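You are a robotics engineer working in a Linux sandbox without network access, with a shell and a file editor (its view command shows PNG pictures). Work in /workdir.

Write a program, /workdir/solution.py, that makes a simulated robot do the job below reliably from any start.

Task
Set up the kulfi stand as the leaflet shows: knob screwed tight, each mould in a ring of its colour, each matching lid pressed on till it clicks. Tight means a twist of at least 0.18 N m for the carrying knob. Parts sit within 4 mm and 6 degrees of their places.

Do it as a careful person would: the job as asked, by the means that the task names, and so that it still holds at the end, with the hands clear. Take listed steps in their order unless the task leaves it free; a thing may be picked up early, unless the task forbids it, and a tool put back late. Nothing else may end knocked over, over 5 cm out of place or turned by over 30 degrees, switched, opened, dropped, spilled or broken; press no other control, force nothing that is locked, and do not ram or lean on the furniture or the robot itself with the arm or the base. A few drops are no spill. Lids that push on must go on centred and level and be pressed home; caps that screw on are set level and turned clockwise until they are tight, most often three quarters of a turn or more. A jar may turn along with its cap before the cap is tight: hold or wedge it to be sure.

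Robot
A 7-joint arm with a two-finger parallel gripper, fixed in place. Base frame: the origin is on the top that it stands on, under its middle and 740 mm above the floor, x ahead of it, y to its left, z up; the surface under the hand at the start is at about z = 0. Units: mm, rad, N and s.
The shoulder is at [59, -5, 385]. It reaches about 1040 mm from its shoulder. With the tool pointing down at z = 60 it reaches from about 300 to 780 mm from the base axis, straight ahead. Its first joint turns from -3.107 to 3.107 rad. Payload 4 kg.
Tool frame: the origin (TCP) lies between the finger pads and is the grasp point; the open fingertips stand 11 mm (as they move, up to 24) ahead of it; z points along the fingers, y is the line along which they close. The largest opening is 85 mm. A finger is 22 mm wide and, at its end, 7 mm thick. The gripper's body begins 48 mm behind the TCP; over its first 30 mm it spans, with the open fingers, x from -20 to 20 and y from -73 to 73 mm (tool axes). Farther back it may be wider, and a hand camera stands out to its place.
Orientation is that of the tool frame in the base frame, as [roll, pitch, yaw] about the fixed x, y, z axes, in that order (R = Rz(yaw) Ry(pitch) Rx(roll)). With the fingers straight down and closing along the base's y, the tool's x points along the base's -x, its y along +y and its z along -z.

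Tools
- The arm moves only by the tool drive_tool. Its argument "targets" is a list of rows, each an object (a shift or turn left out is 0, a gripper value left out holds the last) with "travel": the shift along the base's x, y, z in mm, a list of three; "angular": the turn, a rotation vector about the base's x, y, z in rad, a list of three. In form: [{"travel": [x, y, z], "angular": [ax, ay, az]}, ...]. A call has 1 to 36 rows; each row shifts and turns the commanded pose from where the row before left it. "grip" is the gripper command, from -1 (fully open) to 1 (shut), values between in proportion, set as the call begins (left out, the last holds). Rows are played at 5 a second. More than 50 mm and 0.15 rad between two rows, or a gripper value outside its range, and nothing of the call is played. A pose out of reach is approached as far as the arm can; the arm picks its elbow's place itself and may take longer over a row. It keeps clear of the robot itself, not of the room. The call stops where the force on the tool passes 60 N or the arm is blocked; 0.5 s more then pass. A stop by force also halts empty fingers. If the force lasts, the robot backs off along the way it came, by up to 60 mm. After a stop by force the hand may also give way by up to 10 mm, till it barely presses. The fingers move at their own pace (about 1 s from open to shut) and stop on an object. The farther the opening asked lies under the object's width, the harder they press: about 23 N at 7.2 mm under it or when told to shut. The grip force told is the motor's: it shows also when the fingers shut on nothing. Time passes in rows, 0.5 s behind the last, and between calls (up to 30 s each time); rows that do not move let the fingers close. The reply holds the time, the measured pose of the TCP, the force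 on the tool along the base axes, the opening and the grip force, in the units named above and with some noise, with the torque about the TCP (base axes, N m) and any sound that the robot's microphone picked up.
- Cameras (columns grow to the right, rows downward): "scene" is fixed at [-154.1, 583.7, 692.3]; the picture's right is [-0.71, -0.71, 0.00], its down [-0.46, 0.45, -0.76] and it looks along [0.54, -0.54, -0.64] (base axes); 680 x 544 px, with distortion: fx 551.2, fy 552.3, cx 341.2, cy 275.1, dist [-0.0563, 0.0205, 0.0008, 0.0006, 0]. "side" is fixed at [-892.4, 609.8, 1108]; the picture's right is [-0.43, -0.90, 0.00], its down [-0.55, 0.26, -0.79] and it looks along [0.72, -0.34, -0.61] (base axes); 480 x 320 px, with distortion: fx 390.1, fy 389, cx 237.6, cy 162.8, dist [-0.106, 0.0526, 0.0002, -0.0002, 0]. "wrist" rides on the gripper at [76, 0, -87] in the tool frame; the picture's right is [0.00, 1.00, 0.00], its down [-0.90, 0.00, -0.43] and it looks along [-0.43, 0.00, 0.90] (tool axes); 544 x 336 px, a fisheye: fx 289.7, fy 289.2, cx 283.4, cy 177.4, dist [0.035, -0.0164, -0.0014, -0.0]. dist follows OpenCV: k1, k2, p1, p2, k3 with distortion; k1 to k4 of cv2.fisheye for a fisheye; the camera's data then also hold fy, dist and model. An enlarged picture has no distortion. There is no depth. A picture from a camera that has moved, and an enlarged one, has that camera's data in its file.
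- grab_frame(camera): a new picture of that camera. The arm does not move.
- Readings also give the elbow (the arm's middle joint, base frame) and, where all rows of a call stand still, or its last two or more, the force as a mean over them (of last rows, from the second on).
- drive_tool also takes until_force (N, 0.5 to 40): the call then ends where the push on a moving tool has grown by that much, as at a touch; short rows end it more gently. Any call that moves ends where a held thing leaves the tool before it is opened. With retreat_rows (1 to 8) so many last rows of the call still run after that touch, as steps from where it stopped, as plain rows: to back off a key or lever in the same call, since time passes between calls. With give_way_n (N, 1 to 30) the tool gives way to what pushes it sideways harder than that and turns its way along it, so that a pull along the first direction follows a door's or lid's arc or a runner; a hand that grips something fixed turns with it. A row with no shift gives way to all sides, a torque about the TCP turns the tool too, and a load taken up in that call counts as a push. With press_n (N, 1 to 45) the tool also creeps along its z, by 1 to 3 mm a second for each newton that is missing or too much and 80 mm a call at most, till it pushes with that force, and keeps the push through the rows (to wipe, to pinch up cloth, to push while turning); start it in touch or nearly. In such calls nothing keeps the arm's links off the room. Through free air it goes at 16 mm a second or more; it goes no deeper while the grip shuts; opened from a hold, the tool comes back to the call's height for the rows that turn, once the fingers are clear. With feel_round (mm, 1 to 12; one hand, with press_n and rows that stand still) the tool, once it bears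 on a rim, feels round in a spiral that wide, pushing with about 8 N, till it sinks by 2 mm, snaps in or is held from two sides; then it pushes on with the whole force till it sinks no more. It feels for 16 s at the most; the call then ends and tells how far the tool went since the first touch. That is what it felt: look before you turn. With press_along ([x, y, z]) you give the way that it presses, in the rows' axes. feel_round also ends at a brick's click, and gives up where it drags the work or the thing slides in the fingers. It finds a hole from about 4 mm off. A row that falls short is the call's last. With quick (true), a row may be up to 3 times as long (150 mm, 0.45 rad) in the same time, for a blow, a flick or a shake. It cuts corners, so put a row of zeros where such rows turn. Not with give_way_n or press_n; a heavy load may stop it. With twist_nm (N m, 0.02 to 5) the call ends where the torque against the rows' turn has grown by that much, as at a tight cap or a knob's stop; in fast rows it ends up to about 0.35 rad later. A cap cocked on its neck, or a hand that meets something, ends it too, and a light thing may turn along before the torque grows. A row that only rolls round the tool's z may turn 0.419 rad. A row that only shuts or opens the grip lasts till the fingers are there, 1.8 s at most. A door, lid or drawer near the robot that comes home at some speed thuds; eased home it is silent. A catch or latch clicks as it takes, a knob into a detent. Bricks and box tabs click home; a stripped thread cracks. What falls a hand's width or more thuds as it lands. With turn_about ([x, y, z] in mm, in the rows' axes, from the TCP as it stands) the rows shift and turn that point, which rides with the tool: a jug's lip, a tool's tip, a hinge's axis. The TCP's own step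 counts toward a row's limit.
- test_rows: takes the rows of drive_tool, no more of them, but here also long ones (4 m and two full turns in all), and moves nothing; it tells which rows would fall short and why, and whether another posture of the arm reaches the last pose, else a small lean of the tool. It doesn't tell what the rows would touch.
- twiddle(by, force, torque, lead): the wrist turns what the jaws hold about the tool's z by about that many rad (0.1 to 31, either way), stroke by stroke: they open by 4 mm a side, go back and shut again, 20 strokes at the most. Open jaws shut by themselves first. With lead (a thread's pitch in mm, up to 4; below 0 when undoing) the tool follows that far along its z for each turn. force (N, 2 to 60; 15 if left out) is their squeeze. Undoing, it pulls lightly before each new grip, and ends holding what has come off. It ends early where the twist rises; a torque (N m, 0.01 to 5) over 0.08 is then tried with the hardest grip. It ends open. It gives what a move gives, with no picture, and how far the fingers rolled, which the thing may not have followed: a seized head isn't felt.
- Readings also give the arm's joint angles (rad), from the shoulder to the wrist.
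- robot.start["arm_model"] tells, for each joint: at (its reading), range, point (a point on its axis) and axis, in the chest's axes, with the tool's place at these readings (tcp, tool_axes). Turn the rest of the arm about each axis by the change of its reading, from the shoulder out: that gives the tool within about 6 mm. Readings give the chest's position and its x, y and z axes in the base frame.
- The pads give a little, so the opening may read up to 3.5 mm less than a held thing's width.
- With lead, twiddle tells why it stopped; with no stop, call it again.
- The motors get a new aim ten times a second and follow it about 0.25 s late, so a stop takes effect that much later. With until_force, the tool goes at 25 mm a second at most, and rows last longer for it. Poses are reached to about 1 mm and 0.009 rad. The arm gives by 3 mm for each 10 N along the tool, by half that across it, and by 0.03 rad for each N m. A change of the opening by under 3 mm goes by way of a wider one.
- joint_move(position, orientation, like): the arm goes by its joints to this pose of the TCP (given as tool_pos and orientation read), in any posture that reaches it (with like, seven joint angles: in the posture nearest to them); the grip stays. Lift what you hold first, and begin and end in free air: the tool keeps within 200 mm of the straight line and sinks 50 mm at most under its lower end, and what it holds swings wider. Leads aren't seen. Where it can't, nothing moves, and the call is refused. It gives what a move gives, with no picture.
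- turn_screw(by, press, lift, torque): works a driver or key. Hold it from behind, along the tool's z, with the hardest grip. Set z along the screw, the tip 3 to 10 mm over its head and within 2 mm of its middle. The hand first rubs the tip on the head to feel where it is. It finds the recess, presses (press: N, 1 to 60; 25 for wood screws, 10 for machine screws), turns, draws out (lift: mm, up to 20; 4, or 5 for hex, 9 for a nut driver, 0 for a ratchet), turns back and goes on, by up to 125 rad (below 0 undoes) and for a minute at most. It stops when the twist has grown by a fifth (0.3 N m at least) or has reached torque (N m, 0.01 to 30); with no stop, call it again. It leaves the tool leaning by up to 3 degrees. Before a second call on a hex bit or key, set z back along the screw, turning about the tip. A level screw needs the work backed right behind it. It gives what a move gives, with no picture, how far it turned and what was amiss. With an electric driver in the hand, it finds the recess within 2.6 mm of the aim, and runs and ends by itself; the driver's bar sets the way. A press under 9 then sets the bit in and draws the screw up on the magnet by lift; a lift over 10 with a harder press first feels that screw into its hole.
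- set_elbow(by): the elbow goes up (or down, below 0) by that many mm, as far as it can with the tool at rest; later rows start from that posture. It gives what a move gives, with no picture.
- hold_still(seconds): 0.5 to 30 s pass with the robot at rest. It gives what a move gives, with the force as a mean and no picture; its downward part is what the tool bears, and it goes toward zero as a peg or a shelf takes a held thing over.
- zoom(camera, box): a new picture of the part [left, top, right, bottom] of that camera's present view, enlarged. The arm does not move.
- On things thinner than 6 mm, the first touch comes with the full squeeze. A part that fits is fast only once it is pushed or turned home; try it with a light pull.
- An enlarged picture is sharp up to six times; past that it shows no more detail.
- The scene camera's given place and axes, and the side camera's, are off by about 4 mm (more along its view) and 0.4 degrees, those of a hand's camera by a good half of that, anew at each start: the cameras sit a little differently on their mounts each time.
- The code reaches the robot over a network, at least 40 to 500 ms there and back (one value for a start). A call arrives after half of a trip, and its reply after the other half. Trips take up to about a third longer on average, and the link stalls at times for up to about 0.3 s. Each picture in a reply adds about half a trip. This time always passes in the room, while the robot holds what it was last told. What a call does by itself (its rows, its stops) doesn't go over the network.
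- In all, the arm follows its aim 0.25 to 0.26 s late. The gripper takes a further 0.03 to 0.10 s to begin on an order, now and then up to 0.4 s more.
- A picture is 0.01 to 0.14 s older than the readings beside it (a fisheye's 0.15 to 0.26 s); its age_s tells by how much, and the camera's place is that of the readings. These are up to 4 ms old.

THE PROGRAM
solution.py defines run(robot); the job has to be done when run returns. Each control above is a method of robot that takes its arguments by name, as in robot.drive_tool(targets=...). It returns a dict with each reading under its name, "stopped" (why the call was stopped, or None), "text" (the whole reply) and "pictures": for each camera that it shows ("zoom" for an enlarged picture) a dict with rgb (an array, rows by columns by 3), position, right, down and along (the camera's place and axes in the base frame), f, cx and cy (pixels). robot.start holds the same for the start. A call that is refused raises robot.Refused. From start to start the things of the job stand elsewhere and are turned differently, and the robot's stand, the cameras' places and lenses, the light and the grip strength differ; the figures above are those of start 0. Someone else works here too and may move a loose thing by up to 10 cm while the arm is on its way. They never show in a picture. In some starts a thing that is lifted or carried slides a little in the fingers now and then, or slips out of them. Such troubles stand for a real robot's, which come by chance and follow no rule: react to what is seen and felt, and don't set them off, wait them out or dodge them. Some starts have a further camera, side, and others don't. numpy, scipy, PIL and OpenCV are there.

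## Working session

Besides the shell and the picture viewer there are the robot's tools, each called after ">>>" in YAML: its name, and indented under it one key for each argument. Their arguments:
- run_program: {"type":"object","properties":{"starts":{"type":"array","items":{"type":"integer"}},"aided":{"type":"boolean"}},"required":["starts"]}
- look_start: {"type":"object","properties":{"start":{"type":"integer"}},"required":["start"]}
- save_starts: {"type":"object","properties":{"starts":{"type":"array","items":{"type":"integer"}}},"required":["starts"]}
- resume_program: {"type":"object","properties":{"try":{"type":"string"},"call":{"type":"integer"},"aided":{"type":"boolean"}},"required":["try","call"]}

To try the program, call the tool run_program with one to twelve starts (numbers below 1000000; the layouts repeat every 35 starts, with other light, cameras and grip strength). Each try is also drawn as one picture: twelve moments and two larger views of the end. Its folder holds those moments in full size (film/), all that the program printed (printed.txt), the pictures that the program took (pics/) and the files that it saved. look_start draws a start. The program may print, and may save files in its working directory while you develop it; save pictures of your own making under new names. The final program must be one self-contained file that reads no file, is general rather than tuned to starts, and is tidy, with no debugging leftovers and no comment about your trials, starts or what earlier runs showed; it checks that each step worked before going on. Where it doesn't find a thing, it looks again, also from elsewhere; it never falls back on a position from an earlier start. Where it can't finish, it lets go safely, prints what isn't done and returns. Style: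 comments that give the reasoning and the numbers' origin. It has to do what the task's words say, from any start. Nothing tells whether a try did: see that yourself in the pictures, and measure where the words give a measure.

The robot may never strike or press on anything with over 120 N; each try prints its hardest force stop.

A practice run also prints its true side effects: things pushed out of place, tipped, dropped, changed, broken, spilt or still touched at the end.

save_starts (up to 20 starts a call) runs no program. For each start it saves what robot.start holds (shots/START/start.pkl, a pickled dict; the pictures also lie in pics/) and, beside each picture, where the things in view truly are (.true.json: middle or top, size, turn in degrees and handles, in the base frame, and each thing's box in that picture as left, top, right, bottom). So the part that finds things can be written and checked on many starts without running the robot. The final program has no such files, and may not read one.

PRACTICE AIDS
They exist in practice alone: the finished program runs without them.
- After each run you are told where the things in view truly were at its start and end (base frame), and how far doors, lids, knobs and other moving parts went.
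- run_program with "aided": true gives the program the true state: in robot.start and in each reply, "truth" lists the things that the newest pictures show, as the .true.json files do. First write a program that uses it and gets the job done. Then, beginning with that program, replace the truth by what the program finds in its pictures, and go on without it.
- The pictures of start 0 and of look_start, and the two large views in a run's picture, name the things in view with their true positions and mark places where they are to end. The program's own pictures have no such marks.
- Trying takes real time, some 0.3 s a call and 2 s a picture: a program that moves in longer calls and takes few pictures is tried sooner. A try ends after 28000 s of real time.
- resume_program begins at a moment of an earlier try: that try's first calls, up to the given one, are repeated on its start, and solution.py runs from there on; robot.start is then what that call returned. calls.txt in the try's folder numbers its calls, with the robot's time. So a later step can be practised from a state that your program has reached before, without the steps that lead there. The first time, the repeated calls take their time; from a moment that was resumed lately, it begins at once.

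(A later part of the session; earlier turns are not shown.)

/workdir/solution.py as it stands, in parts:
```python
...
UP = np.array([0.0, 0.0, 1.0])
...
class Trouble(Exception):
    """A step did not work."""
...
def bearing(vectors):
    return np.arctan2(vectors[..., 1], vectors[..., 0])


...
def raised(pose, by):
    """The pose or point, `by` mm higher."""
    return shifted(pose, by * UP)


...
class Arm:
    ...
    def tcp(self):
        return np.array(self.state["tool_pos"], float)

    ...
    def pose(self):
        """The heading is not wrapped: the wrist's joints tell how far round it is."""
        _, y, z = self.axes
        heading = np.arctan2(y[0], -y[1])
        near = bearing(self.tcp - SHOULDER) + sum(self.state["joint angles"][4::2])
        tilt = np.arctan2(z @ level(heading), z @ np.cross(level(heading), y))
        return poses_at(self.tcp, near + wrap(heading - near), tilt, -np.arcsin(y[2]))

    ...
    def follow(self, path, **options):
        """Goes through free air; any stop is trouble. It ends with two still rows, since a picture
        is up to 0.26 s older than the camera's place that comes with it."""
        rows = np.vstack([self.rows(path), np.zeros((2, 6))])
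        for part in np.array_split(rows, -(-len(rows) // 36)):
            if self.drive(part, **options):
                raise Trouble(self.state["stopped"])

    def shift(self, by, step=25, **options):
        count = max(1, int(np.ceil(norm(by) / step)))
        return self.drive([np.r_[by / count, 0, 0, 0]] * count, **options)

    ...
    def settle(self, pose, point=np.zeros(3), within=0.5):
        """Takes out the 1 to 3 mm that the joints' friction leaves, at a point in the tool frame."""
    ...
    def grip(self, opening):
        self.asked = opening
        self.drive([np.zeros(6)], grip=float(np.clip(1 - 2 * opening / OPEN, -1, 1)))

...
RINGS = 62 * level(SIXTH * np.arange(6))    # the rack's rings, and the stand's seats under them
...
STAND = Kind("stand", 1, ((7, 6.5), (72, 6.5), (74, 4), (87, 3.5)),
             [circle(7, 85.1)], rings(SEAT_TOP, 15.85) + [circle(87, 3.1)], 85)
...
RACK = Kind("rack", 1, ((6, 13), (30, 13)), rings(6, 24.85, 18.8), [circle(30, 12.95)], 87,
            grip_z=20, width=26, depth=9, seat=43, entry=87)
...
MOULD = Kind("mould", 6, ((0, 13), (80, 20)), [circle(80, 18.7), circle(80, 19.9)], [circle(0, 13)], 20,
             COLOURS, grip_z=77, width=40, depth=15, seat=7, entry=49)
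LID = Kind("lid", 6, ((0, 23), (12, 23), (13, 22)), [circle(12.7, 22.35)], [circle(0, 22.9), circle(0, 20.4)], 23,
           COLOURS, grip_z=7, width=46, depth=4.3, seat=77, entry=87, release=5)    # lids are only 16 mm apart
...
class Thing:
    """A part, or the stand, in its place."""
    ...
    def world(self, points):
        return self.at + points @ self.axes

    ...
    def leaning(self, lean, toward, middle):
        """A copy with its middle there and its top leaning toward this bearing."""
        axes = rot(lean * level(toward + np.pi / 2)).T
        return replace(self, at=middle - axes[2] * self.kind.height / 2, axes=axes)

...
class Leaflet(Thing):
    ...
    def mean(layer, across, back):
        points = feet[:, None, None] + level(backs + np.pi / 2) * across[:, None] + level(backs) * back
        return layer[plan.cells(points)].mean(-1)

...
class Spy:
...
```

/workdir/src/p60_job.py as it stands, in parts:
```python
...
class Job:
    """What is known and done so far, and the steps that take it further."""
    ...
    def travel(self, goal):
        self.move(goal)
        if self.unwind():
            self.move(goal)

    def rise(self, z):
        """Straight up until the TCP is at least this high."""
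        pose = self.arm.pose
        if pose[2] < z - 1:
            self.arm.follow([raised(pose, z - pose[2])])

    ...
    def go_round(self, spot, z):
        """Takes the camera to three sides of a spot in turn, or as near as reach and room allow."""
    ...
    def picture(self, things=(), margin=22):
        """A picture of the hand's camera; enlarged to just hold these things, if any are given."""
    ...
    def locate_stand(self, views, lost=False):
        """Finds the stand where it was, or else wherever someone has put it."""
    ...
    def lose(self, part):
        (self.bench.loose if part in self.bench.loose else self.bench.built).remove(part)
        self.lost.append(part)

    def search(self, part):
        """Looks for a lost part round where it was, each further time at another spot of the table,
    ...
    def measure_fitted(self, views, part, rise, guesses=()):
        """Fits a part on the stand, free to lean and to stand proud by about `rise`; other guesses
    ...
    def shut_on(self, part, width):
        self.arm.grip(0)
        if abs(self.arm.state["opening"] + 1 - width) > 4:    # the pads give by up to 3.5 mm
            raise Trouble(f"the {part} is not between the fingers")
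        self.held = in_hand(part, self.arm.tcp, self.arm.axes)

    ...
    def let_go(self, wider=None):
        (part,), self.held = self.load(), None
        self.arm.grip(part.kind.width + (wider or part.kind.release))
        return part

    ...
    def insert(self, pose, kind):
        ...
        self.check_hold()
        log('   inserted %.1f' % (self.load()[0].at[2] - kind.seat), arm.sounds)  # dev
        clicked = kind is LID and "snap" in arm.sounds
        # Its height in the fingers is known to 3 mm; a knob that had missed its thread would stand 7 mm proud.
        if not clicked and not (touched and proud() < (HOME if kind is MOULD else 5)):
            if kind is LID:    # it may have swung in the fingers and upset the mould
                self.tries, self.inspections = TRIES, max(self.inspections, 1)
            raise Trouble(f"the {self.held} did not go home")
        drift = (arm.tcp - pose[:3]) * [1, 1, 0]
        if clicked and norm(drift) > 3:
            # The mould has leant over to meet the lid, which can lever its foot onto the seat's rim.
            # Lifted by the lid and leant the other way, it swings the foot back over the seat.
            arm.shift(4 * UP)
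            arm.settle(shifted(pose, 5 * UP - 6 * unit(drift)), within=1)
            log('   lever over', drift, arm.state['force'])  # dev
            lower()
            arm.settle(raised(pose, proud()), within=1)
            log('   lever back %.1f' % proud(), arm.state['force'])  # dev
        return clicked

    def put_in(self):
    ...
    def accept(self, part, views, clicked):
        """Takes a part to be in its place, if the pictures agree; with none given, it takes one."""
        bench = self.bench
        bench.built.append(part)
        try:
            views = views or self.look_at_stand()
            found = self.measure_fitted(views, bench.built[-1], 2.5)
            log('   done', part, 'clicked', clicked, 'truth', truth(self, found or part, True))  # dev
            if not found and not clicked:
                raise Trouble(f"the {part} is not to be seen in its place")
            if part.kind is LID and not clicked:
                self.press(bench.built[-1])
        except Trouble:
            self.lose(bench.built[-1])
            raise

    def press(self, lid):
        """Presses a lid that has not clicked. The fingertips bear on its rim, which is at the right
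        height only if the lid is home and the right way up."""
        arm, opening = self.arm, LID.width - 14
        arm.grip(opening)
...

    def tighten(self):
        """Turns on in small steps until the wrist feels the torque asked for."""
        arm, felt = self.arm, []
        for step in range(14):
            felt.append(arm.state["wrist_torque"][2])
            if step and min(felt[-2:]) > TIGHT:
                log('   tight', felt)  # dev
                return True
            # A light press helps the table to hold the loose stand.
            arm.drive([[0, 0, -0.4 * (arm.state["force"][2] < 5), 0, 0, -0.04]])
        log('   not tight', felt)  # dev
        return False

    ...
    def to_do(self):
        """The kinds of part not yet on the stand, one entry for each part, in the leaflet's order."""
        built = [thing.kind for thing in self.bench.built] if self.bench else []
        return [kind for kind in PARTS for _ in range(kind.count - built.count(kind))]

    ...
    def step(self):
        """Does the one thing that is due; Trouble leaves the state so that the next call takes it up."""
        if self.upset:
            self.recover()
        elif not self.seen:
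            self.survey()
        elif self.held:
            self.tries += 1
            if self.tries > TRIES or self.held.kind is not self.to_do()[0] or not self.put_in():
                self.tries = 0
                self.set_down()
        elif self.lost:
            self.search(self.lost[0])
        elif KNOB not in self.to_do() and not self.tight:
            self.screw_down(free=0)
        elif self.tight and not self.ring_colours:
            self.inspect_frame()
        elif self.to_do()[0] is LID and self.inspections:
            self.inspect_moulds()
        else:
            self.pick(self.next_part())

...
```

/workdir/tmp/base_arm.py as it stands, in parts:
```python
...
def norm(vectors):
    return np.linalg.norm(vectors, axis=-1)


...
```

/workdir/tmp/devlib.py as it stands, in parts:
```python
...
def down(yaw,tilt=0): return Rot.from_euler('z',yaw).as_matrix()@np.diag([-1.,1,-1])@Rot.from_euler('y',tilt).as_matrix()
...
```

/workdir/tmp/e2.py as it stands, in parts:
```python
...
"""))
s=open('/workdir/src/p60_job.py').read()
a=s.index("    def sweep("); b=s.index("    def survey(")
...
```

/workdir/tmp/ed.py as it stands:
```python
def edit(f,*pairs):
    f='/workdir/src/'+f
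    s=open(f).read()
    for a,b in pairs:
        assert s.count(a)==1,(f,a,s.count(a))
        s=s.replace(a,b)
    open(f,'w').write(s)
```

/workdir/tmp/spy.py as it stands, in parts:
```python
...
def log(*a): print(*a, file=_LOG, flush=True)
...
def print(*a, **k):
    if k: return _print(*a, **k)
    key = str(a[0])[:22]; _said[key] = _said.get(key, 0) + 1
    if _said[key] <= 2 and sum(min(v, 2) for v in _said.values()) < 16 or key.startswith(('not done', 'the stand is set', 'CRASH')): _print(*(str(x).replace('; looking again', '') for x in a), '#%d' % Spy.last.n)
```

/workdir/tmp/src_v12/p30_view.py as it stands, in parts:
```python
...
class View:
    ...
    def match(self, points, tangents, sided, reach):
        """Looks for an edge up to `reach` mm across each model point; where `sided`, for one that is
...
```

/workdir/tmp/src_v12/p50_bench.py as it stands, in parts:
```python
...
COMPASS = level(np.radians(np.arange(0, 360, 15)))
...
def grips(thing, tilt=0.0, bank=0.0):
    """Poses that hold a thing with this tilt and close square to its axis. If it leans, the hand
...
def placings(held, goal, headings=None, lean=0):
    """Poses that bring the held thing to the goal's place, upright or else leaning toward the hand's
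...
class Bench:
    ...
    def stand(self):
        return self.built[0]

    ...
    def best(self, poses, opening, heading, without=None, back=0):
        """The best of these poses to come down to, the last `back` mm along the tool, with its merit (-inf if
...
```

```bash
cd /workdir; sed -n '/^#59[01] /,/^#596 /p' runs/052_start187/log.txt | cut -c1-230 | head -20; python3 - <<'E'
import re,glob,numpy as np
rows=[]
for f in sorted(glob.glob('runs/0[345]*/log.txt')):
    if '/055' in f or '/054' in f: continue
    L=open(f).read().split('\n')
    for i,l in enumerate(L):
        m=re.match(r'\s+inserted (-?[\d.]+) .*snap',l)
        if m: rows.append((float(m.group(1)),f[5:18],i,any('feel at' in x for x in L[max(0,i-5):i])))
v=np.array([r[0] for r in rows]); print(len(v),np.percentile(v,[0,1,5,50,95,99,100]))
print([r for r in rows if r[0]>0.9])
E
```

```text
#590 drive_tool {'until_force': 4, 'n': 1, 'd': [0.0, 0.0, -19.5]} t 1315.0 [432.2, 344.7, 112.6] F [-0.3, -0.1, 0.7] Mz -0.01 w 46.2 q [ 0.9  0.8  0.2  1.6 -0.3  0.7 -1.5] stopped in row 1: the force on the tool changed by as muc
   feel at 10.0
#591 drive_tool {'press_n': 10, 'feel_round': 4, 'press_along': [0, 0, -1], 'n': 3, 'd': [0.0, 0.0, 0.0]} t 1324.4 [428.2, 351.4, 104.1] F [-0.9, -1.3, 1.9] Mz -0.03 w 46.2 q [ 0.9  0.9  0.3  1.6 -0.3  0.7 -1.5] stopped in row 3: 
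   inserted 1.5 snap
#592 drive_tool {'grip': -0.19999999999999996, 'n': 1, 'd': [0.0, 0.0, 0.0]} t 1325.5 [428.3, 351.7, 103.8] F [0.2, -0.3, -0.1] Mz 0.0 w 51.3 q [ 0.9  0.9  0.3  1.6 -0.3  0.7 -1.5]  
#593 drive_tool {'n': 5, 'd': [0.0, 0.0, 61.2]} t 1327.2 [429.1, 351.8, 165.1] F [-0.2, -0.8, -0.2] Mz -0.04 w 51.3 q [ 0.9  0.8  0.3  1.6 -0.3  0.9 -1.5]  
#594 zoom {'camera': 'wrist', 'box': [141, 0, 450, 218]} 
   stand [460.86 288.98   0.  ] -0.9 0.63 truth [-0.1, -0.0, -0.5, 0.1]
   fitted yellow lid [-0.24 -0.22 -1.24] [ 0. -0.  1.] 0.38 err [3.6, -7.2, -2.7]
   done yellow lid clicked True truth ([3.7, -7.0, -1.5], {'centre': [428.0, 351.0, 85.0], 'yaw': 10.0, 'tilt': 9, 'foot_top_z': [74.0, 96.0]})
pick pink lid [646.56 268.78   0.  ] merit 25.4 [646.56 268.78  24.47  -1.01   0.     0.  ]
#595 drive_tool {'grip': -0.5058823529411764, 'n': 1, 'd': [0.0, 0.0, 0.0]} t 1329.5 [429.1, 351.7, 164.9] F [0.6, -0.7, -0.1] Mz 0.03 w 64.0 q [ 0.9  0.8  0.3  1.6 -0.3  0.9 -1.5]  
#596 drive_tool {'n': 12, 'd': [217.5, -82.9, -39.9]} t 1332.8 [644.5, 268.7, 124.2] F [-0.6, 0.4, -0.3] Mz 0.0 w 64.0 q [ 0.5  1.1  0.3  1.  -0.3  1.1 -1.3]  
532 [-4.8   -2.138 -0.645  0.     0.6    1.038  2.2  ]
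[(2.2, '030_start2/lo', 647, True), (1.4, '031_start0/lo', 536, False), (1.6, '034_start41/l', 600, True), (1.1, '037_start50/l', 697, False), (1.6, '037_start68/l', 960, True), (1.5, '052_start187/', 951, True)]
```

```bash
cd /workdir; python3 - <<'E'
import re,glob,numpy as np
n=0
for f in sorted(glob.glob('runs/0[2345]*/log.txt')):
    if '/055' in f or '/054' in f: continue
    L=open(f).read().split('\n')
    for i,l in enumerate(L):
        m=re.match(r'\s+inserted (-?[\d.]+) .*snap',l)
        if not m: continue
        P=[(x,re.search(r' t [\d.]+ \[([^]]*)\]',x)) for x in L[max(0,i-5):i] if x.startswith('#')]
        P=[(x,np.array(eval(p.group(1)))) for x,p in P if p]
        k=[j for j,(x,_) in enumerate(P) if 'feel_round' in x]
        n+=1
        d=np.linalg.norm((P[-1][1]-P[k[0]-1][1])[:2]) if k and k[0]>0 else 0
        if d>3 or float(m.group(1))>1:
            nxt=[x for x in L[i:i+14] if 'done' in x or 'fitted' in x]
            t=re.search(r"'centre': \[[^]]*, ([\d.]+)\].*'tilt': (\d+)",' '.join(nxt)); s=re.search(r"fitted .*\] ([\d.]+) err",' '.join(nxt))
            print(f[5:18],'drift %.1f'%d,'ins',m.group(1),t and t.groups(),s and s.group(1))
print(n)
E
```

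```text
020_start0/lo drift 5.7 ins -1.9 ('84.0', '0') 0.56
027_start11/l drift 4.2 ins -1.3 ('84.0', '0') 0.88
027_start15/l drift 1.4 ins 2.8 ('86.0', '7') 0.54
029_start18/l drift 3.3 ins -0.0 ('84.0', '0') 0.89
030_start2/lo drift 3.5 ins 2.2 ('84.0', '0') 0.82
030_start29/l drift 3.9 ins 0.3 ('84.0', '0') 0.81
031_start0/lo drift 0.0 ins 1.4 ('84.0', '0') 0.79
031_start19/l drift 3.7 ins -0.3 ('84.0', '0') 0.85
034_start41/l drift 3.9 ins 1.6 ('84.0', '0') 0.86
037_start50/l drift 0.0 ins 1.1 ('84.0', '0') 0.77
037_start64/l drift 3.3 ins 0.2 ('84.0', '0') 0.85
037_start64/l drift 4.8 ins 0.4 ('84.0', '0') 0.90
037_start68/l drift 0.9 ins 1.6 ('84.0', '0') 0.85
038_start38/l drift 3.5 ins -0.1 ('84.0', '0') 0.74
038_start52/l drift 3.1 ins 0.7 ('85.0', '9') 0.61
045_start115/ drift 3.9 ins -0.3 ('84.0', '0') 0.90
045_start120/ drift 4.4 ins -1.9 ('84.0', '0') 0.49
047_start149/ drift 3.8 ins 0.0 ('84.0', '0') 0.90
052_start187/ drift 7.8 ins 1.5 ('85.0', '9') 0.38
052_start190/ drift 4.6 ins -0.6 ('84.0', '0') 0.90
052_start225/ drift 6.8 ins -0.1 ('84.0', '0') 0.85
674
```

```bash
cd /workdir; python3 - <<'E'
import re
f='src/p60_job.py'; s=open(f).read()
a=s.index("        drift = (arm.tcp - pose[:3]) * [1, 1, 0]\n"); b=s.index("        return clicked\n",a)
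open(f,'w').write(s[:a]+s[b:])
E
cp tmp/final_v12.py solution.py; grep -n "def measure_fitted" -A32 src/p60_job.py; grep -n "^LID\|^MOULD\|^HOME\|^SNUG\|^APPROACH" -A7 src/p20_things.py src/p50_bench.py src/p60_job.py | cut -d- -f3- | cut -c1-150| head -50; grep -n "def leaning" -A10 src/p20_things.py; cat tmp/mkres.py
```

```text
343:    def measure_fitted(self, views, part, rise, guesses=()):
344-        """Fits a part on the stand, free to lean and to stand proud by about `rise`; other guesses
345-        at its pose have to fit clearly better. None if it is not there."""
346-        play = 0.04 if part.kind is MOULD else 0.015    # a mould can rock in its ring
347-        others = [thing for thing in self.bench.things(part) if thing.kind is not RACK] + self.load()
348-
349-        def attempt(guess):
350-            def build(v):
351-                return [guess.moved(v[:3], v[3:])]
352-            values, share = fit(views, build, [0.8, 0.8, rise, play, play, 0.03], (3, 2, 1.5, 1, 0.7), others)
353-            return share - 0.05 * (guess is not part), values, build(values)[0]
354-
355-        share, values, found = best_of(map(attempt, [part, *guesses]))
356-        log('   fitted', part, values[:3], found.axes[2], '%.2f' % share, 'err', truth(self, found))  # dev
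357-        # A bare mould's rim can pass for 0.55 of a lid's edges.
358-        there = share > (0.62 if part.kind is LID else 0.4) and norm(values[:3] / [4, 4, 6]) < 1
359-        return found if there else None
360-
361-    # ---- picking up
362-
363-    def places(self, part):
364-        """Where the part may go on the stand."""
365-        stand, kind, built = self.bench.stand, part.kind, self.bench.built
366-        if kind is MOULD:
367-            # Seat and ring each leave it about 2 mm, and the rack may be turned a little against the stand.
368-            spots = np.mean([t.world(RINGS) for t in built if t.kind in (STAND, RACK)], 0)
369-            spots = [spot for spot, colour in zip(spots, self.ring_colours) if colour == part.colour]
370-        elif kind is LID:
371-            spots = [t.world(UP * MOULD.height) for t in built if t.kind is MOULD and t.colour == part.colour]
372-        else:
373-            spots = [stand.at]
374-        return [Thing(kind, raised(spot, kind.seat - spot[2]), stand.axes, part.colour) for spot in spots
375-                if not any(t.kind is kind and norm((t.at - spot)[:2]) < 20 for t in built)]
src/p20_things.py:66:MOULD = Kind("mould", 6, ((0, 13), (80, 20)), [circle(80, 18.7), circle(80, 19.9)], [circle(0, 13)], 20,
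             COLOURS, grip_z=77, width=40, depth=15, seat=7, entry=49)
src/p20_things.py:68:LID = Kind("lid", 6, ((0, 23), (12, 23), (13, 22)), [circle(12.7, 22.35)], [circle(0, 22.9), circle(0, 20.4)], 23,
           COLOURS, grip_z=7, width=46, depth=4.3, seat=77, entry=87, release=5)    # lids are only 16 mm apart
PARTS = (SPACER, RACK, KNOB, MOULD, LID)    # in the leaflet's order


# The robot's own base plate (a box: middle, half sizes) and its foot, column and mast (posts:
# middle of the lower end, radius, height), as measured in the pictures.
PLATE = np.array([10, 41, 84.5]), np.array([110, 176, 17])

src/p60_job.py:4:APPROACH = 18    # how much wider than a part the fingers open to take it
src/p60_job.py:5:SNUG = 2         # and for how much there must be room on the stand, where the neighbours give a little
HOVER = 125      # the TCP's height for a look at a part: the fingertips clear the moulds
PITCH = 1.25     # the knob sinks 7.5 mm in its six turns
STROKE = 1.8     # the hand turns the knob from this far on one side of the arm to as far on the other
TIGHT = 0.24     # N m: the 0.18 asked for, with room for the reading's noise
src/p60_job.py:10:HOME = 2         # how high a mould may feel to stand: on its seat's rim it would be 4 mm, less the arm's give
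TRIES = 3        # how often a part is taken to the stand with one grip
TURNS = (0, -0.04, 0.04)    # a fit can catch the wrong one of a seat's edges, this far round the stand
TABLE = ((-200, -800), (1050, 800))    # the part of the table that the arm can reach
# Distances and bearings of spots that cover it, each for 300 mm round.
SEARCH_SPOTS = ((330, 0), (330, -1.1), (330, 1.1), (680, -0.3), (680, 0.3), (680, -0.9), (680, 0.9))


129:    def leaning(self, lean, toward, middle):
130-        """A copy with its middle there and its top leaning toward this bearing."""
131-        axes = rot(lean * level(toward + np.pi / 2)).T
132-        return replace(self, at=middle - axes[2] * self.kind.height / 2, axes=axes)
133-
134-    def moved(self, shift, turn=(0, 0, 0), about=None):
135-        """A copy, turned (by default about its origin) and shifted."""
136-        about, matrix = self.at if about is None else about, rot(turn).T
137-        return replace(self, at=about + shift + (self.at - about) @ matrix, axes=self.axes @ matrix)
138-
139-    def edges(self, eye, fine=True):
# mkres.py RUN n : appends to the dev build the job's state at the search dump n; resume at the printed call
import sys
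from c1 import *
d,n=sys.argv[1],int(sys.argv[2]); s=state_at(d,n); b=s['bench']; C=calls(d)
T=lambda t:f"Thing({t.kind.name.upper()},np.array({t.at.tolist()}),np.array({t.axes.tolist()}),{t.colour!r})"
pics={c:{k:(v.tolist() if isinstance(v,np.ndarray) else v) for k,v in p.items()} for c,p in C[0][2]['pictures'].items()}
src=f'''
_Job=Job
class Job(_Job):
    def __init__(s, robot):
        P={pics!r}
        for p in P.values():
            for k in ('position','right','down','along'): p[k]=np.array(p[k])
        P['wrist']['rgb']=np.zeros((336,544,3),np.uint8)
        st=robot.hold_still(seconds=0.5); robot.start=dict(st,pictures=P)
        super().__init__(robot)
        b=s.bench=Bench(Leaflet(Leaflet.KIND,np.array({b.leaflet.at.tolist()}),np.array({b.leaflet.axes.tolist()})),None)
        b.built=[{",".join(map(T,b.built))}]; b.loose=[{",".join(map(T,b.loose))}]
        b.walls=[(np.array(n),d,np.inf if h>9000 else h) for n,d,h in {[(w[0].tolist(),w[1],w[2]) for w in b.walls]}]
        s.mount=np.array({s['mount'].tolist()}); s.homes=np.array({np.array(s['homes']).tolist()}); s.seen=[1]
        s.lost=[{T(s['part'])}]; s.tight=any(t.kind is KNOB for t in b.built); s.ring_colours={s['rc']!r} if s.tight and all({s['rc']!r}) else []
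        s.inspections=0 if any(t.kind is LID for t in b.built) else 3
    def note(s,*a): pass
'''
open('/workdir/solution.py','a').write(src)
print('dumps',[c for _,c,a in dumps(d)]); print(str(s['part']),s['rc'],[str(t) for t in b.built],[str(t) for t in b.loose])
```

>>> run_program:
  starts: [164]

```text
start 164: the program ran to its end; ended at 846 s after 423 calls; force stops 0; side effects: none; picture: runs/056_start164/film.png
truly, at the start (base frame, mm): kulfi stand middle [453.0, -59.0, 44.0], turned -44.0 degrees; spacer tube middle [537.0, 127.0, 18.0], turned -41.0 degrees; ring rack middle [268.0, 78.0, 15.0], turned -17.0 degrees; kulfi mould middle [577.0, -138.0, 40.0], turned 56.0 degrees; kulfi mould middle [557.0, 37.0, 40.0], turned -10.0 degrees; kulfi mould middle [668.0, -47.0, 40.0], turned 156.0 degrees; kulfi mould middle [624.0, -214.0, 40.0], turned 136.0 degrees; kulfi mould middle [806.0, -30.0, 40.0], turned 151.0 degrees; kulfi mould middle [854.0, -115.0, 40.0], turned 116.0 degrees; carrying knob middle [502.0, 158.0, 29.0], turned -37.0 degrees; mould lid middle [758.0, -139.0, 7.0], turned 130.0 degrees; mould lid middle [581.0, -269.0, 7.0], turned 168.0 degrees; mould lid middle [382.0, -215.0, 7.0], turned -143.0 degrees; mould lid middle [443.0, -373.0, 7.0], turned -84.0 degrees; mould lid middle [508.0, -213.0, 7.0], turned 53.0 degrees; mould lid middle [655.0, -307.0, 7.0], turned 111.0 degrees
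truly, at the end (base frame, mm): kulfi stand middle [453.0, -59.0, 44.0], turned -44.0 degrees; spacer tube middle [453.0, -59.0, 25.0], turned 25.0 degrees; ring rack middle [452.0, -59.0, 58.0], turned 16.0 degrees; kulfi mould middle [512.0, -42.0, 47.0], turned -2.0 degrees; kulfi mould middle [437.0, -119.0, 47.0], turned -9.0 degrees; kulfi mould middle [407.0, -15.0, 47.0], turned -150.0 degrees; kulfi mould middle [392.0, -75.0, 47.0], turned 56.0 degrees; kulfi mould middle [468.0, 2.0, 47.0], turned -169.0 degrees; kulfi mould middle [498.0, -101.0, 47.0], turned -40.0 degrees; carrying knob middle [453.0, -59.0, 101.0], turned -55.0 degrees; mould lid middle [512.0, -42.0, 84.0], turned 173.0 degrees; mould lid middle [437.0, -119.0, 84.0], turned 149.0 degrees; mould lid middle [498.0, -101.0, 84.0], turned -107.0 degrees; mould lid middle [392.0, -75.0, 84.0], turned 18.0 degrees; mould lid middle [468.0, 2.0, 84.0], turned 41.0 degrees; mould lid middle [407.0, -15.0, 84.0], turned 106.0 degrees
stopped in row 10: the held thing left the tool; the commanded pose is now the measured one; looking again
the white spacer was dropped
the white spacer is not near [451. -58.]; looking again
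the stand is set up
```

```bash
cd /workdir; sed -n 376,505p src/p60_job.py; sed -n '/^def run/,$p' src/p60_job.py | tail -24; grep -h "fitted .*lid" runs/055_start15*/log.txt | cut -c1-100 | awk '{print $(NF-4), $(NF-2), $(NF-1), $NF}' | tr '\n' ';'
```

```text
    def best_place(self, held, heading):
        """The merit, the pose and the goal of the best way to put a held part on the stand."""
        options = [(-np.inf, None, None)]
        for goal in self.places(held):
            poses = placings(held, goal)
            # The knob is turned about its own axis, which must be about the tool's.
            if abs(poses[0, 4]) < (0.15 if held.kind is KNOB else 0.75):
                options.append((*self.bench.best(poses, held.kind.width + SNUG, heading), goal))
        return best_of(options)

    def best_grip(self, part):
        """The merit and the pose of the best grip on a loose part. One that does not also serve for
        putting it on the stand comes second, for the part has to be set down and gripped anew;
        one from which it cannot even be stood upright comes last."""
        best, banks = (-np.inf, None), [0] if part.kind in (RACK, LID) else BANKS    # those two are too flat
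        # Banked fingers tip the part as they shut, so they are the last resort.
        for cost, tilt, bank in sorted((slant_cost(t, b) + 30 * (b != 0), t, b) for t, b in product(TILTS, banks)):
            if best[0] > 22 - cost:
                break
            merit, pose = self.bench.best(grips(part, tilt, bank), part.kind.width + APPROACH, self.arm.pose[3], part)
            merit -= 30 * (bank != 0)
            if merit > best[0] and part.distance(pose[:3] + BODY @ tool_axes(pose)).min() > 3:
                held = in_hand(part, pose[:3], tool_axes(pose))
                needed = upright_tilt(held.axes[2])
                merit += np.clip(self.best_place(held, pose[3])[0] - 18, -22, 0) - 70 * max(abs(needed - 0.1) - 0.75, 0)
                best = best_of([best, (merit, pose)])
        return best

    def pick(self, part):
        """Looks at the part from just above, where it must still be, and then takes it.
        One that does not stand has only just been searched out."""
        arm, bench, kind = self.arm, self.bench, part.kind
        on_stand = bench.on_stand(part)
        for _ in range(4):
            merit, pose = self.best_grip(part)
            log('pick', part, part.at, 'merit %.1f' % merit, pose)  # dev
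            if kind is not RACK and not part.standing and (on_stand or merit == -np.inf) and self.pull_out(part):
                return
            if merit == -np.inf:
                return self.nudge(part)
            arm.grip(kind.width + APPROACH)
            bench.failed.append(pose)    # until it has worked
            self.travel(raised(pose, max(HOVER - pose[2], 55)))
            before = part.at
            if part.standing and not self.notice(part):
                self.lose(part)
                raise Trouble(f"the {part} is not where it was")
            pose[:3] += part.at - before
            if norm(part.at - before) < 10 and bench.best(pose[None], arm.asked, 0, part)[0] > -np.inf:
                break
            bench.failed.pop()
        else:
            raise Trouble(f"the {part} does not stay put")
        if not part.standing:
            self.lose(part)    # should the grip fail, it may have rolled
        above = raised(pose, max(2 * part.middle[2] - part.lowest + 8 + fingertip(arm.asked) - pose[2], 15))
        arm.follow([above], until_force=6)
        arm.settle(above, within=1.2)
        if arm.shift(pose[:3] - arm.tcp, until_force=6):
            raise Trouble(f"the fingers touched something beside the {part}")
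        self.shut_on(part, kind.width)
        (bench.loose if part.standing else self.lost).remove(part)
        bench.failed.pop()
        # A part that keeps the fingers wider apart than its width sits askew, and has to be gripped anew.
        self.tries = TRIES if arm.state["opening"] > kind.width + 1 else 0
        self.rise(arm.tcp[2] + max(100 * on_stand - part.lowest, 18))
        if robot_distance(np.r_[part.middle[:2], PLATE[0][2]]) < kind.radius + 10:
            arm.follow([bench.way_out(arm.pose, hand_points(kind.width, self.held))])

    def pull_out(self, part):
        """Takes a fallen part that is hemmed in by whatever of it is free, only to set it down in the open.
        False if there is no room for that."""
        arm, bench = self.arm, self.bench
        merit, pose, width = best_of((*bench.best(poses, width + 8, arm.pose[3], back=25), width)
                                     for width, poses in pinches(part))
        log('pull out', part, part.middle, part.axes[2], 'merit %.1f' % merit, pose, width)  # dev
        if merit == -np.inf:
            return False
        bench.failed.append(pose)
        arm.grip(width + 8)
        self.travel(backed(pose, 25))
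        arm.settle(backed(pose, 25), within=1)
        self.lose(part)
        self.inspections = max(self.inspections, 1)    # it may have upset a mould
        arm.shift(pose[:3] - arm.tcp, until_force=6)
        self.shut_on(part, width)
        self.lost.remove(part)
        self.tries = TRIES
        # Lifted straight up out of a ring, a leaning part would take the stand along.
        if abs(part.axes[2, 2]) > 0.5:
            arm.shift(part.axes[2] / part.axes[2, 2] * max(RACK.seat + 12 - part.lowest, 5), until_force=10)
        self.check_hold()
        self.rise(arm.tcp[2] + max(100 - self.load()[0].lowest, 18))
        return True

    def nudge(self, part):
        """Pushes a part that there is no room to grip into the open; then it has to be found again."""
        arm, poses = self.arm, self.bench.push(part, self.arm.pose[3])
        log('nudge', part, part.middle, poses)  # dev
        try:
            if not poses:
                return self.make_room(part)
            self.bench.failed.append(poses[0])
            arm.grip(0)
            self.travel(raised(poses[0], 40))
            arm.follow(poses, until_force=6)
        finally:
            self.lose(part)

    def make_room(self, part):
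        """Takes away the nearest neighbour of a part that cannot even be pushed."""
        bench = self.bench
        near = [thing for thing in bench.bare_moulds() + [t for t in bench.loose if t.standing and t is not part]
                if thing.distance(part.middle) < 70 and self.best_grip(thing)[0] > -np.inf]
        if not near:
            raise Trouble(f"there is no room to grip the {part}")
        neighbour = min(near, key=lambda thing: thing.distance(part.middle))
        log('make room', neighbour, neighbour.at)  # dev
        if neighbour in bench.built:
            bench.built.remove(neighbour)
            bench.loose.append(neighbour)
        self.pick(neighbour)

    def shut_on(self, part, width):
        self.arm.grip(0)
        if abs(self.arm.state["opening"] + 1 - width) > 4:    # the pads give by up to 3.5 mm
            raise Trouble(f"the {part} is not between the fingers")
        self.held = in_hand(part, self.arm.tcp, self.arm.axes)

def run(robot):
    """Steps on until all is done or nothing gets further, then takes the hand away."""
    robot = Spy(robot)  # dev
    job = Job(robot)
    robot.job = job  # dev
    setbacks = Trouble, robot.Refused, ValueError    # the last: a fit or a choice that had nothing to go on
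    left, idle = len(job.to_do()), 0
    # Even a part that has to be searched out and turned over twice takes only a dozen steps.
    while job.to_do() and idle < 80:
        try:
            job.step()
        except setbacks as trouble:
            print(f"{trouble}; looking again")
            log('TROUBLE', trouble)  # dev
            job.upset = True
        left, idle = min(left, len(job.to_do())), 0 if len(job.to_do()) < left else idle + 1
    try:
        job.leave()
    except setbacks as trouble:
        print(f"the hand could not be taken away: {trouble}")
    undone = [kind.name for kind in job.to_do()] + ["tightening the knob"] * (not job.tight)
    print("not done: " + ", ".join(undone) if undone else "the stand is set up")
0.83 [0.4, -0.2, -0.2];0.40 [-0.3, 4.7, 0.9];0.85 [-0.2, -1.5, -0.3];0.48 [-5.1, -1.3, -2.3];0.86 [0.3, -0.2, 0.8];0.86 [0.6, -0.5, -0.8];0.86 [-0.3, -0.6, 0.2];0.32 [2.8, -6.4, -2.9];0.93 [-0.7, -0.3, -0.4];0.93 [-0.6, 0.2, -1.1];0.94 [-0.4, -0.4, 0.3];0.85 [-0.5, -0.1, 0.0];0.44 [-3.7, -5.1, 2.0];0.86 [-0.0, -1.6, -0.1];0.81 [-1.1, 0.5, -1.8];0.83 [-1.2, 0.1, -0.3];0.20 [1.6, -6.8, -2.4];0.50 [-0.9, -6.3, -1.8];
```

```bash
cd /workdir; sed -n '/^def grips/,/^def pokes/p' src/p50_bench.py; sed -n '/    def best(/,/^$/p;/    def things(/,/^$/p' src/p50_bench.py; sed -n '/    def follow(/,/^$/p' src/p10_arm.py;  sed -n '/    def go_round(/,/^$/p;/    def load(/,/^$/p;/    def lose(/,/^$/p;/    def __init__(/,/^$/p' src/p60_job.py; grep -n "^COMPASS\|^TILTS\|^RINGS" src/*.py
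```

```text
def grips(thing, tilt=0.0, bank=0.0):
    """Poses that hold a thing with this tilt and close square to its axis. If it leans, the hand
    leans the same way, so that less tilt is needed to bring it upright."""
    kind, ahead = thing.kind, bearing(thing.at - SHOULDER)
    along = wrap(bearing(thing.axes[2]) - ahead + np.array([0, np.pi]))
    poses = poses_at(thing.at, ahead + np.r_[HEADINGS, along], tilt)
    axis = tool_axes(poses) @ thing.axes[2]
    square, needed = np.abs(axis[:, 1]) < 0.1, np.abs(upright_tilt(axis))
    poses = poses[square & (needed < needed[square].min() + 0.3)]
    poses[:, 5] = bank
    tip = thing.world(UP * kind.grip_z) + kind.depth * tool_axes(poses)[:, 2]
    # The fingertips' lower corners stay 2.5 mm over the table, or over the rack's spokes.
    corner = 11 * abs(np.sin(tilt)) + (kind.width / 2 + 16) * abs(np.sin(bank))
    tip[:, 2] = np.maximum(tip[:, 2], (thing.at[2] + 9 if kind is RACK else 2.5) + corner)
    poses[:, :3] = tip - fingertip(kind.width) * tool_axes(poses)[:, 2]
    return poses


def pinches(thing):
    """For heights all along a thing: its width there, and poses that close across it from any side."""
    axis, ahead = thing.axes[2], bearing(thing.at - SHOULDER)
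    across = level(bearing(axis) + np.pi / 2)
    lines = COMPASS @ [across, np.cross(axis, across), axis]
    lines = lines[np.abs(lines[:, 2]) < 0.65, None]
    headings = ahead + wrap(bearing(lines) + np.pi / 2 - ahead)
    for z in np.linspace(thing.kind.height - 5, 5, thing.kind.height // 12):
        width = 2 * np.interp(z, *np.transpose(thing.kind.outline))
        poses = poses_at(thing.world(z * UP), headings, TILTS, -np.arcsin(lines[..., 2]))
        yield width, backed(poses.reshape(-1, 6), fingertip(width) - 6)    # the tips reach 6 mm past the axis


def placings(held, goal, headings=None, lean=0):
    """Poses that bring the held thing to the goal's place, upright or else leaning toward the hand's
    camera; the rack fits at every sixth of a turn."""
    tilt, ahead = upright_tilt(held.axes[2]) - lean, bearing(goal.at - SHOULDER)
    headings = ahead + HEADINGS if headings is None else np.array(headings)
    if held.kind is RACK:
        turned = bearing(held.axes[0] @ tool_axes(poses_at(goal.at, 0, tilt)))
        headings = np.unique((headings + wrap(goal.turn - turned - headings, SIXTH)).round(5))
    poses = poses_at(goal.at, headings, tilt)
    poses[:, :3] -= held.at @ tool_axes(poses)
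    return poses


def pokes(point, tilts, opening=0):
    def things(self, without=None):
        return [thing for thing in self.built + self.loose if thing is not without]

    def best(self, poses, opening, heading, without=None, back=0):
        """The best of these poses to come down to, the last `back` mm along the tool, with its merit (-inf if
        none will do): room round the hand counts most, then room in the joints, then little slant and turning."""
        slack = np.minimum(posture(poses)[2], posture(raised(poses, 100))[2])
        poses, slack = poses[slack > 0], slack[slack > 0]
        if not len(poses):
            return -np.inf, None
        way = [backed(poses, far) for far in {0, back / 2, back}]
        way += [raised(backed(poses, back), z) for z in (25, 60, 100)]
        gap = np.min([self.clearance(step, hand_points(opening), without) for step in way], 0)
        merit = np.where(gap > 1, 8 * np.log(np.clip(gap, 1, 16)), -np.inf) + 15 * np.minimum(slack, 0.35) \
            - slant_cost(poses[:, 4], poses[:, 5]) - 0.7 * np.abs(poses[:, 3] - heading)
        for pose in self.failed:
            merit -= 12 * np.exp(-norm((poses - pose) / [60, 60, 60, 0.5, 0.2, 0.2]) ** 2)
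        return merit.max(), poses[merit.argmax()]

    def follow(self, path, **options):
        """Goes through free air; any stop is trouble. It ends with two still rows, since a picture
        is up to 0.26 s older than the camera's place that comes with it."""
        rows = np.vstack([self.rows(path), np.zeros((2, 6))])
        for part in np.array_split(rows, -(-len(rows) // 36)):
            if self.drive(part, **options):
                raise Trouble(self.state["stopped"])

    def __init__(self, robot):
        self.robot, self.arm = robot, Arm(robot)
        self.bench, self.room, self.mount = None, None, np.zeros(6)
        scene = robot.start["pictures"]["scene"]    # the fixed camera is aimed at the middle of the work
        self.aim = bearing(scene["position"] - scene["along"] * scene["position"][2] / scene["along"][2] - SHOULDER)
        self.homes = []         # where the things stood at first,
        self.seen = []          # and they, at each place on the table where they have been seen
        self.ring_colours = []
        self.held = None        # the part in the hand, in the tool frame,
        self.tries = 0          # how often it was taken to the stand,
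        self.regripped = False  # and whether it has had to be set down
        self.lost = []          # parts that may not be where they were last seen,
        self.searches = 0       # how often the first of them was looked for,
        self.refuted = []       # and where it only seemed to be
        self.tight = False
        self.inspections = 3    # how often at most the moulds are still to be inspected
        self.upset = False      # whether the last step went wrong
        self.stand_lost = False

    def go_round(self, spot, z):
        """Takes the camera to three sides of a spot in turn, or as near as reach and room allow."""
        ahead, side = bearing(spot - SHOULDER), self.side()
        for spin, higher in ((1.9 * side, 20), (0, -20), (-1.9 * side, 0)):
            over = poses_at(np.linspace([*spot[:2], z + higher], [*spot[:2], 330], 5), ahead + spin)
            poses = np.linspace(over, lookout(ahead, spin), 25).reshape(-1, 6)
            poses = poses[np.argsort(norm(poses - over[0]))]
            gaps = self.bench.clearance(poses, hand_points(self.arm.state["opening"], self.held))
            self.travel(next(iter(poses[(posture(poses)[2] > 0.15) & (gaps > 16)]), poses[-1]))
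            yield

    def load(self):
        """What the hand holds, in the base frame, as a list."""
        return [carried(self.held, self.arm.tcp, self.arm.axes)] if self.held else []

    def lose(self, part):
        (self.bench.loose if part in self.bench.loose else self.bench.built).remove(part)
        self.lost.append(part)

src/p20_things.py:18:RINGS = 62 * level(SIXTH * np.arange(6))    # the rack's rings, and the stand's seats under them
src/p50_bench.py:10:COMPASS = level(np.radians(np.arange(0, 360, 15)))
src/p50_bench.py:12:TILTS = sorted(0.12 * np.arange(-6, 10), key=abs)    # beyond these, camera or plug meet the table
```

```bash
cd /workdir/tmp; python3 - <<'E'
from ed import edit
edit('p60_job.py',
('''        self.upset = False      # whether the last step went wrong
''','''        self.doubts = 0         # and how often the last lid,
        self.crooked = []       # which is listed here until it is seen in its place
        self.upset = False      # whether the last step went wrong
'''),
('''            self.lose(bench.built[-1])
            raise

    def press(''','''            self.lose(bench.built[-1])
            raise
        if not found:
            self.doubts = 4
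            self.crooked.append(f"straightening the {part}'s mould")

    def press('''),
('''    def tighten(self):
''','''    def inspect_lid(self):
        """A lid that has clicked but is not seen in its place may have levered its mould's foot onto the
        seat's rim. Then the two lean by 0.15 rad against the ring, with the lid 7 mm aside."""
        bench = self.bench
        self.doubts -= 1
        views = [self.picture(bench.built) for _ in self.go_round(bench.stand.at, 215)]
        self.locate_stand(views)
        lid = bench.built[-1]
        spot = min(bench.spots(), key=lambda spot: norm(spot - lid.at))
        home = replace(lid, at=raised(spot, LID.seat - spot[2]), axes=bench.stand.axes)
        askew = [home.leaning(0.15, bearing(way), home.middle + 7 * way + 1.5 * UP) for way in COMPASS[::2]]
        found = self.measure_fitted(views, lid, 2.5, askew)
        log('   lid', found and found.middle - home.middle)  # dev
        if found and norm((found.middle - home.middle)[:2]) < 4:
            self.doubts = 0
            self.crooked.pop()
        elif found and self.doubts:
            print(f"the {lid}'s mould stands askew; straightening it")
            bench.built[-1] = found
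            try:
                self.straighten(found, home)
            finally:
                bench.built[-1] = home

    def straighten(self, lid, home):
        """Lifts a leaning mould off the seat's rim by its lid, turns it upright in its ring and sets it down."""
        arm, opening = self.arm, LID.width + 6
        merit, pose = self.bench.best(grips(lid), opening, arm.pose[3], lid)
        log('   straighten', merit, pose)  # dev
        if merit == -np.inf:
            raise Trouble(f"there is no room to grip the {lid}")
        self.bench.failed.append(pose)    # another try is to differ
        arm.grip(opening)
        self.travel(raised(pose, 20))
        arm.settle(raised(pose, 20))
        arm.follow([pose], until_force=6)
        self.shut_on(lid, LID.width)
        try:
            above = raised(placings(self.held, home, [pose[3]])[0], 5)
            arm.follow([raised(pose, 3), above], until_force=10)
            arm.settle(above, self.held.at)
            arm.shift(-11 * UP, until_force=4)
        finally:
            self.let_go()
        self.rise(arm.tcp[2] + 60)

    def tighten(self):
'''),
('''        elif self.lost:
''','''        elif self.doubts:
            self.inspect_lid()
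        elif self.lost:
'''),
('''            # Seat and ring each leave it about 2 mm, and the rack may be turned a little against the stand.
            spots = np.mean([t.world(RINGS) for t in built if t.kind in (STAND, RACK)], 0)
            spots = [spot for spot, colour in zip(spots, self.ring_colours) if colour == part.colour]
''','''            spots = [spot for spot, colour in zip(self.bench.spots(), self.ring_colours) if colour == part.colour]
'''),
("    while job.to_do() and idle < 80:","    while (job.to_do() or job.doubts) and idle < 80:"),
('''["tightening the knob"] * (not job.tight)
''','''["tightening the knob"] * (not job.tight) + job.crooked
'''))
edit('p50_bench.py',('''    def things(self, without=None):
''','''    def spots(self):
        """Where the moulds go: seat and ring each leave them about 2 mm, and the rack may be turned a little."""
        return np.mean([thing.world(RINGS) for thing in self.built if thing.kind in (STAND, RACK)], 0)

    def things(self, without=None):
'''))
E
cd ..; ./build.sh dev; cd tmp; python3 mkres.py 055_start154 0; cd ..; cat >> solution.py <<'E'

def run(robot):
    robot = Spy(robot); job = Job(robot); robot.job = job; b = job.bench
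    job.lost = []; b.loose = []; b.built = b.built[:4]; job.arm.grip(51)
    tr = lambda: robot.grab_frame(camera='scene')['truth']
    T = tr(); print([t['name'] for t in T][-7:])
    cols = job.ring_colours
    for s, c in zip(b.spots(), cols): b.built.append(Thing(MOULD, raised(s, MOULD.seat - s[2]), b.stand.axes, c))
    for s, c in zip(b.spots(), cols): b.built.append(Thing(LID, raised(s, LID.seat - s[2]), b.stand.axes, c))
    for k in range(6):
        b.built.append(b.built.pop(-6)); job.doubts = 4; job.crooked.append(k)
        while job.doubts:
            try: job.step()
            except Trouble as t: print('trouble', t); job.upset = True
        print(k, job.crooked, [(t['centre'][2], t['tilt']) for t in tr() if 'lid' in t['name']])
E
tail -3 runs/055_start154/calls.txt | cut -c1-80
```

```text
2176 solution.py
467 843.4 s drive_tool
468 843.5 s zoom
469 845.9 s drive_tool
Traceback (most recent call last):
  File "/workdir/tmp/mkres.py", line 4, in <module>
    d,n=sys.argv[1],int(sys.argv[2]); s=state_at(d,n); b=s['bench']; C=calls(d)
                                        ~~~~~~~~^^^^^
  File "/workdir/tmp/c1.py", line 6, in state_at
    L=open(f'/workdir/runs/{d}/log.txt').read(); D={c:a for _,c,a in dumps(d)}; part,spot,others,places=D[n]
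                                                                                                        ~^^^
KeyError: 0
```

>>> resume_program:
  try: "055_start154"
  call: 468
  aided: true

```text
start 154: the program crashed; ended at 844 s after 0 calls; force stops 0; side effects: none; picture: runs/057_start154/film.png
truly, at the start (base frame, mm): kulfi stand middle [465.0, -23.0, 44.0], turned -39.0 degrees; spacer tube middle [356.0, -197.0, 18.0], turned 68.0 degrees; ring rack middle [335.0, 177.0, 15.0], turned 75.0 degrees; kulfi mould middle [733.0, -112.0, 40.0], turned 50.0 degrees; kulfi mould middle [813.0, -137.0, 40.0], turned -178.0 degrees; kulfi mould middle [796.0, -34.0, 40.0], turned 173.0 degrees; kulfi mould middle [407.0, -330.0, 40.0], turned 79.0 degrees; kulfi mould middle [554.0, 91.0, 40.0], turned 47.0 degrees; kulfi mould middle [645.0, 31.0, 40.0], turned -32.0 degrees; carrying knob middle [378.0, -127.0, 29.0], turned 62.0 degrees; mould lid middle [646.0, -304.0, 7.0], turned -42.0 degrees; mould lid middle [692.0, -53.0, 7.0], turned 147.0 degrees; mould lid middle [585.0, -140.0, 7.0], turned 0.0 degrees; mould lid middle [556.0, -404.0, 7.0], turned -119.0 degrees; mould lid middle [453.0, -211.0, 7.0], turned -7.0 degrees; mould lid middle [672.0, -207.0, 7.0], turned -70.0 degrees
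truly, at the end (base frame, mm): kulfi stand middle [466.0, -24.0, 44.0], turned -40.0 degrees; spacer tube middle [466.0, -24.0, 25.0], turned 67.0 degrees; ring rack middle [465.0, -25.0, 58.0], turned 80.0 degrees; kulfi mould middle [454.0, -84.0, 49.0], turned 108.0 degrees; kulfi mould middle [513.0, -64.0, 47.0], turned 147.0 degrees; kulfi mould middle [408.0, -45.0, 49.0], turned 163.0 degrees; kulfi mould middle [476.0, 38.0, 50.0], turned 92.0 degrees; kulfi mould middle [417.0, 16.0, 47.0], turned 48.0 degrees; kulfi mould middle [525.0, -4.0, 47.0], turned -54.0 degrees; carrying knob middle [465.0, -24.0, 101.0], turned 49.0 degrees; mould lid middle [452.0, -78.0, 85.0], turned -27.0 degrees; mould lid middle [513.0, -64.0, 84.0], turned 153.0 degrees; mould lid middle [413.0, -42.0, 85.0], turned -24.0 degrees; mould lid middle [477.0, 43.0, 86.0], turned -142.0 degrees; mould lid middle [417.0, 16.0, 84.0], turned 40.0 degrees; mould lid middle [525.0, -4.0, 84.0], turned -120.0 degrees
Traceback (most recent call last):
  File "solution.py", line 2179, in run
    robot = Spy(robot); job = Job(robot); robot.job = job; b = job.bench
                              ~~~^^^^^^^
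  File "solution.py", line 1202, in __init__
    scene = robot.start["pictures"]["scene"]    # the fixed camera is aimed at the middle of the work
            ~~~~~~~~~~~~~~~~~~~~~~~^^^^^^^^^
KeyError: 'scene'
```

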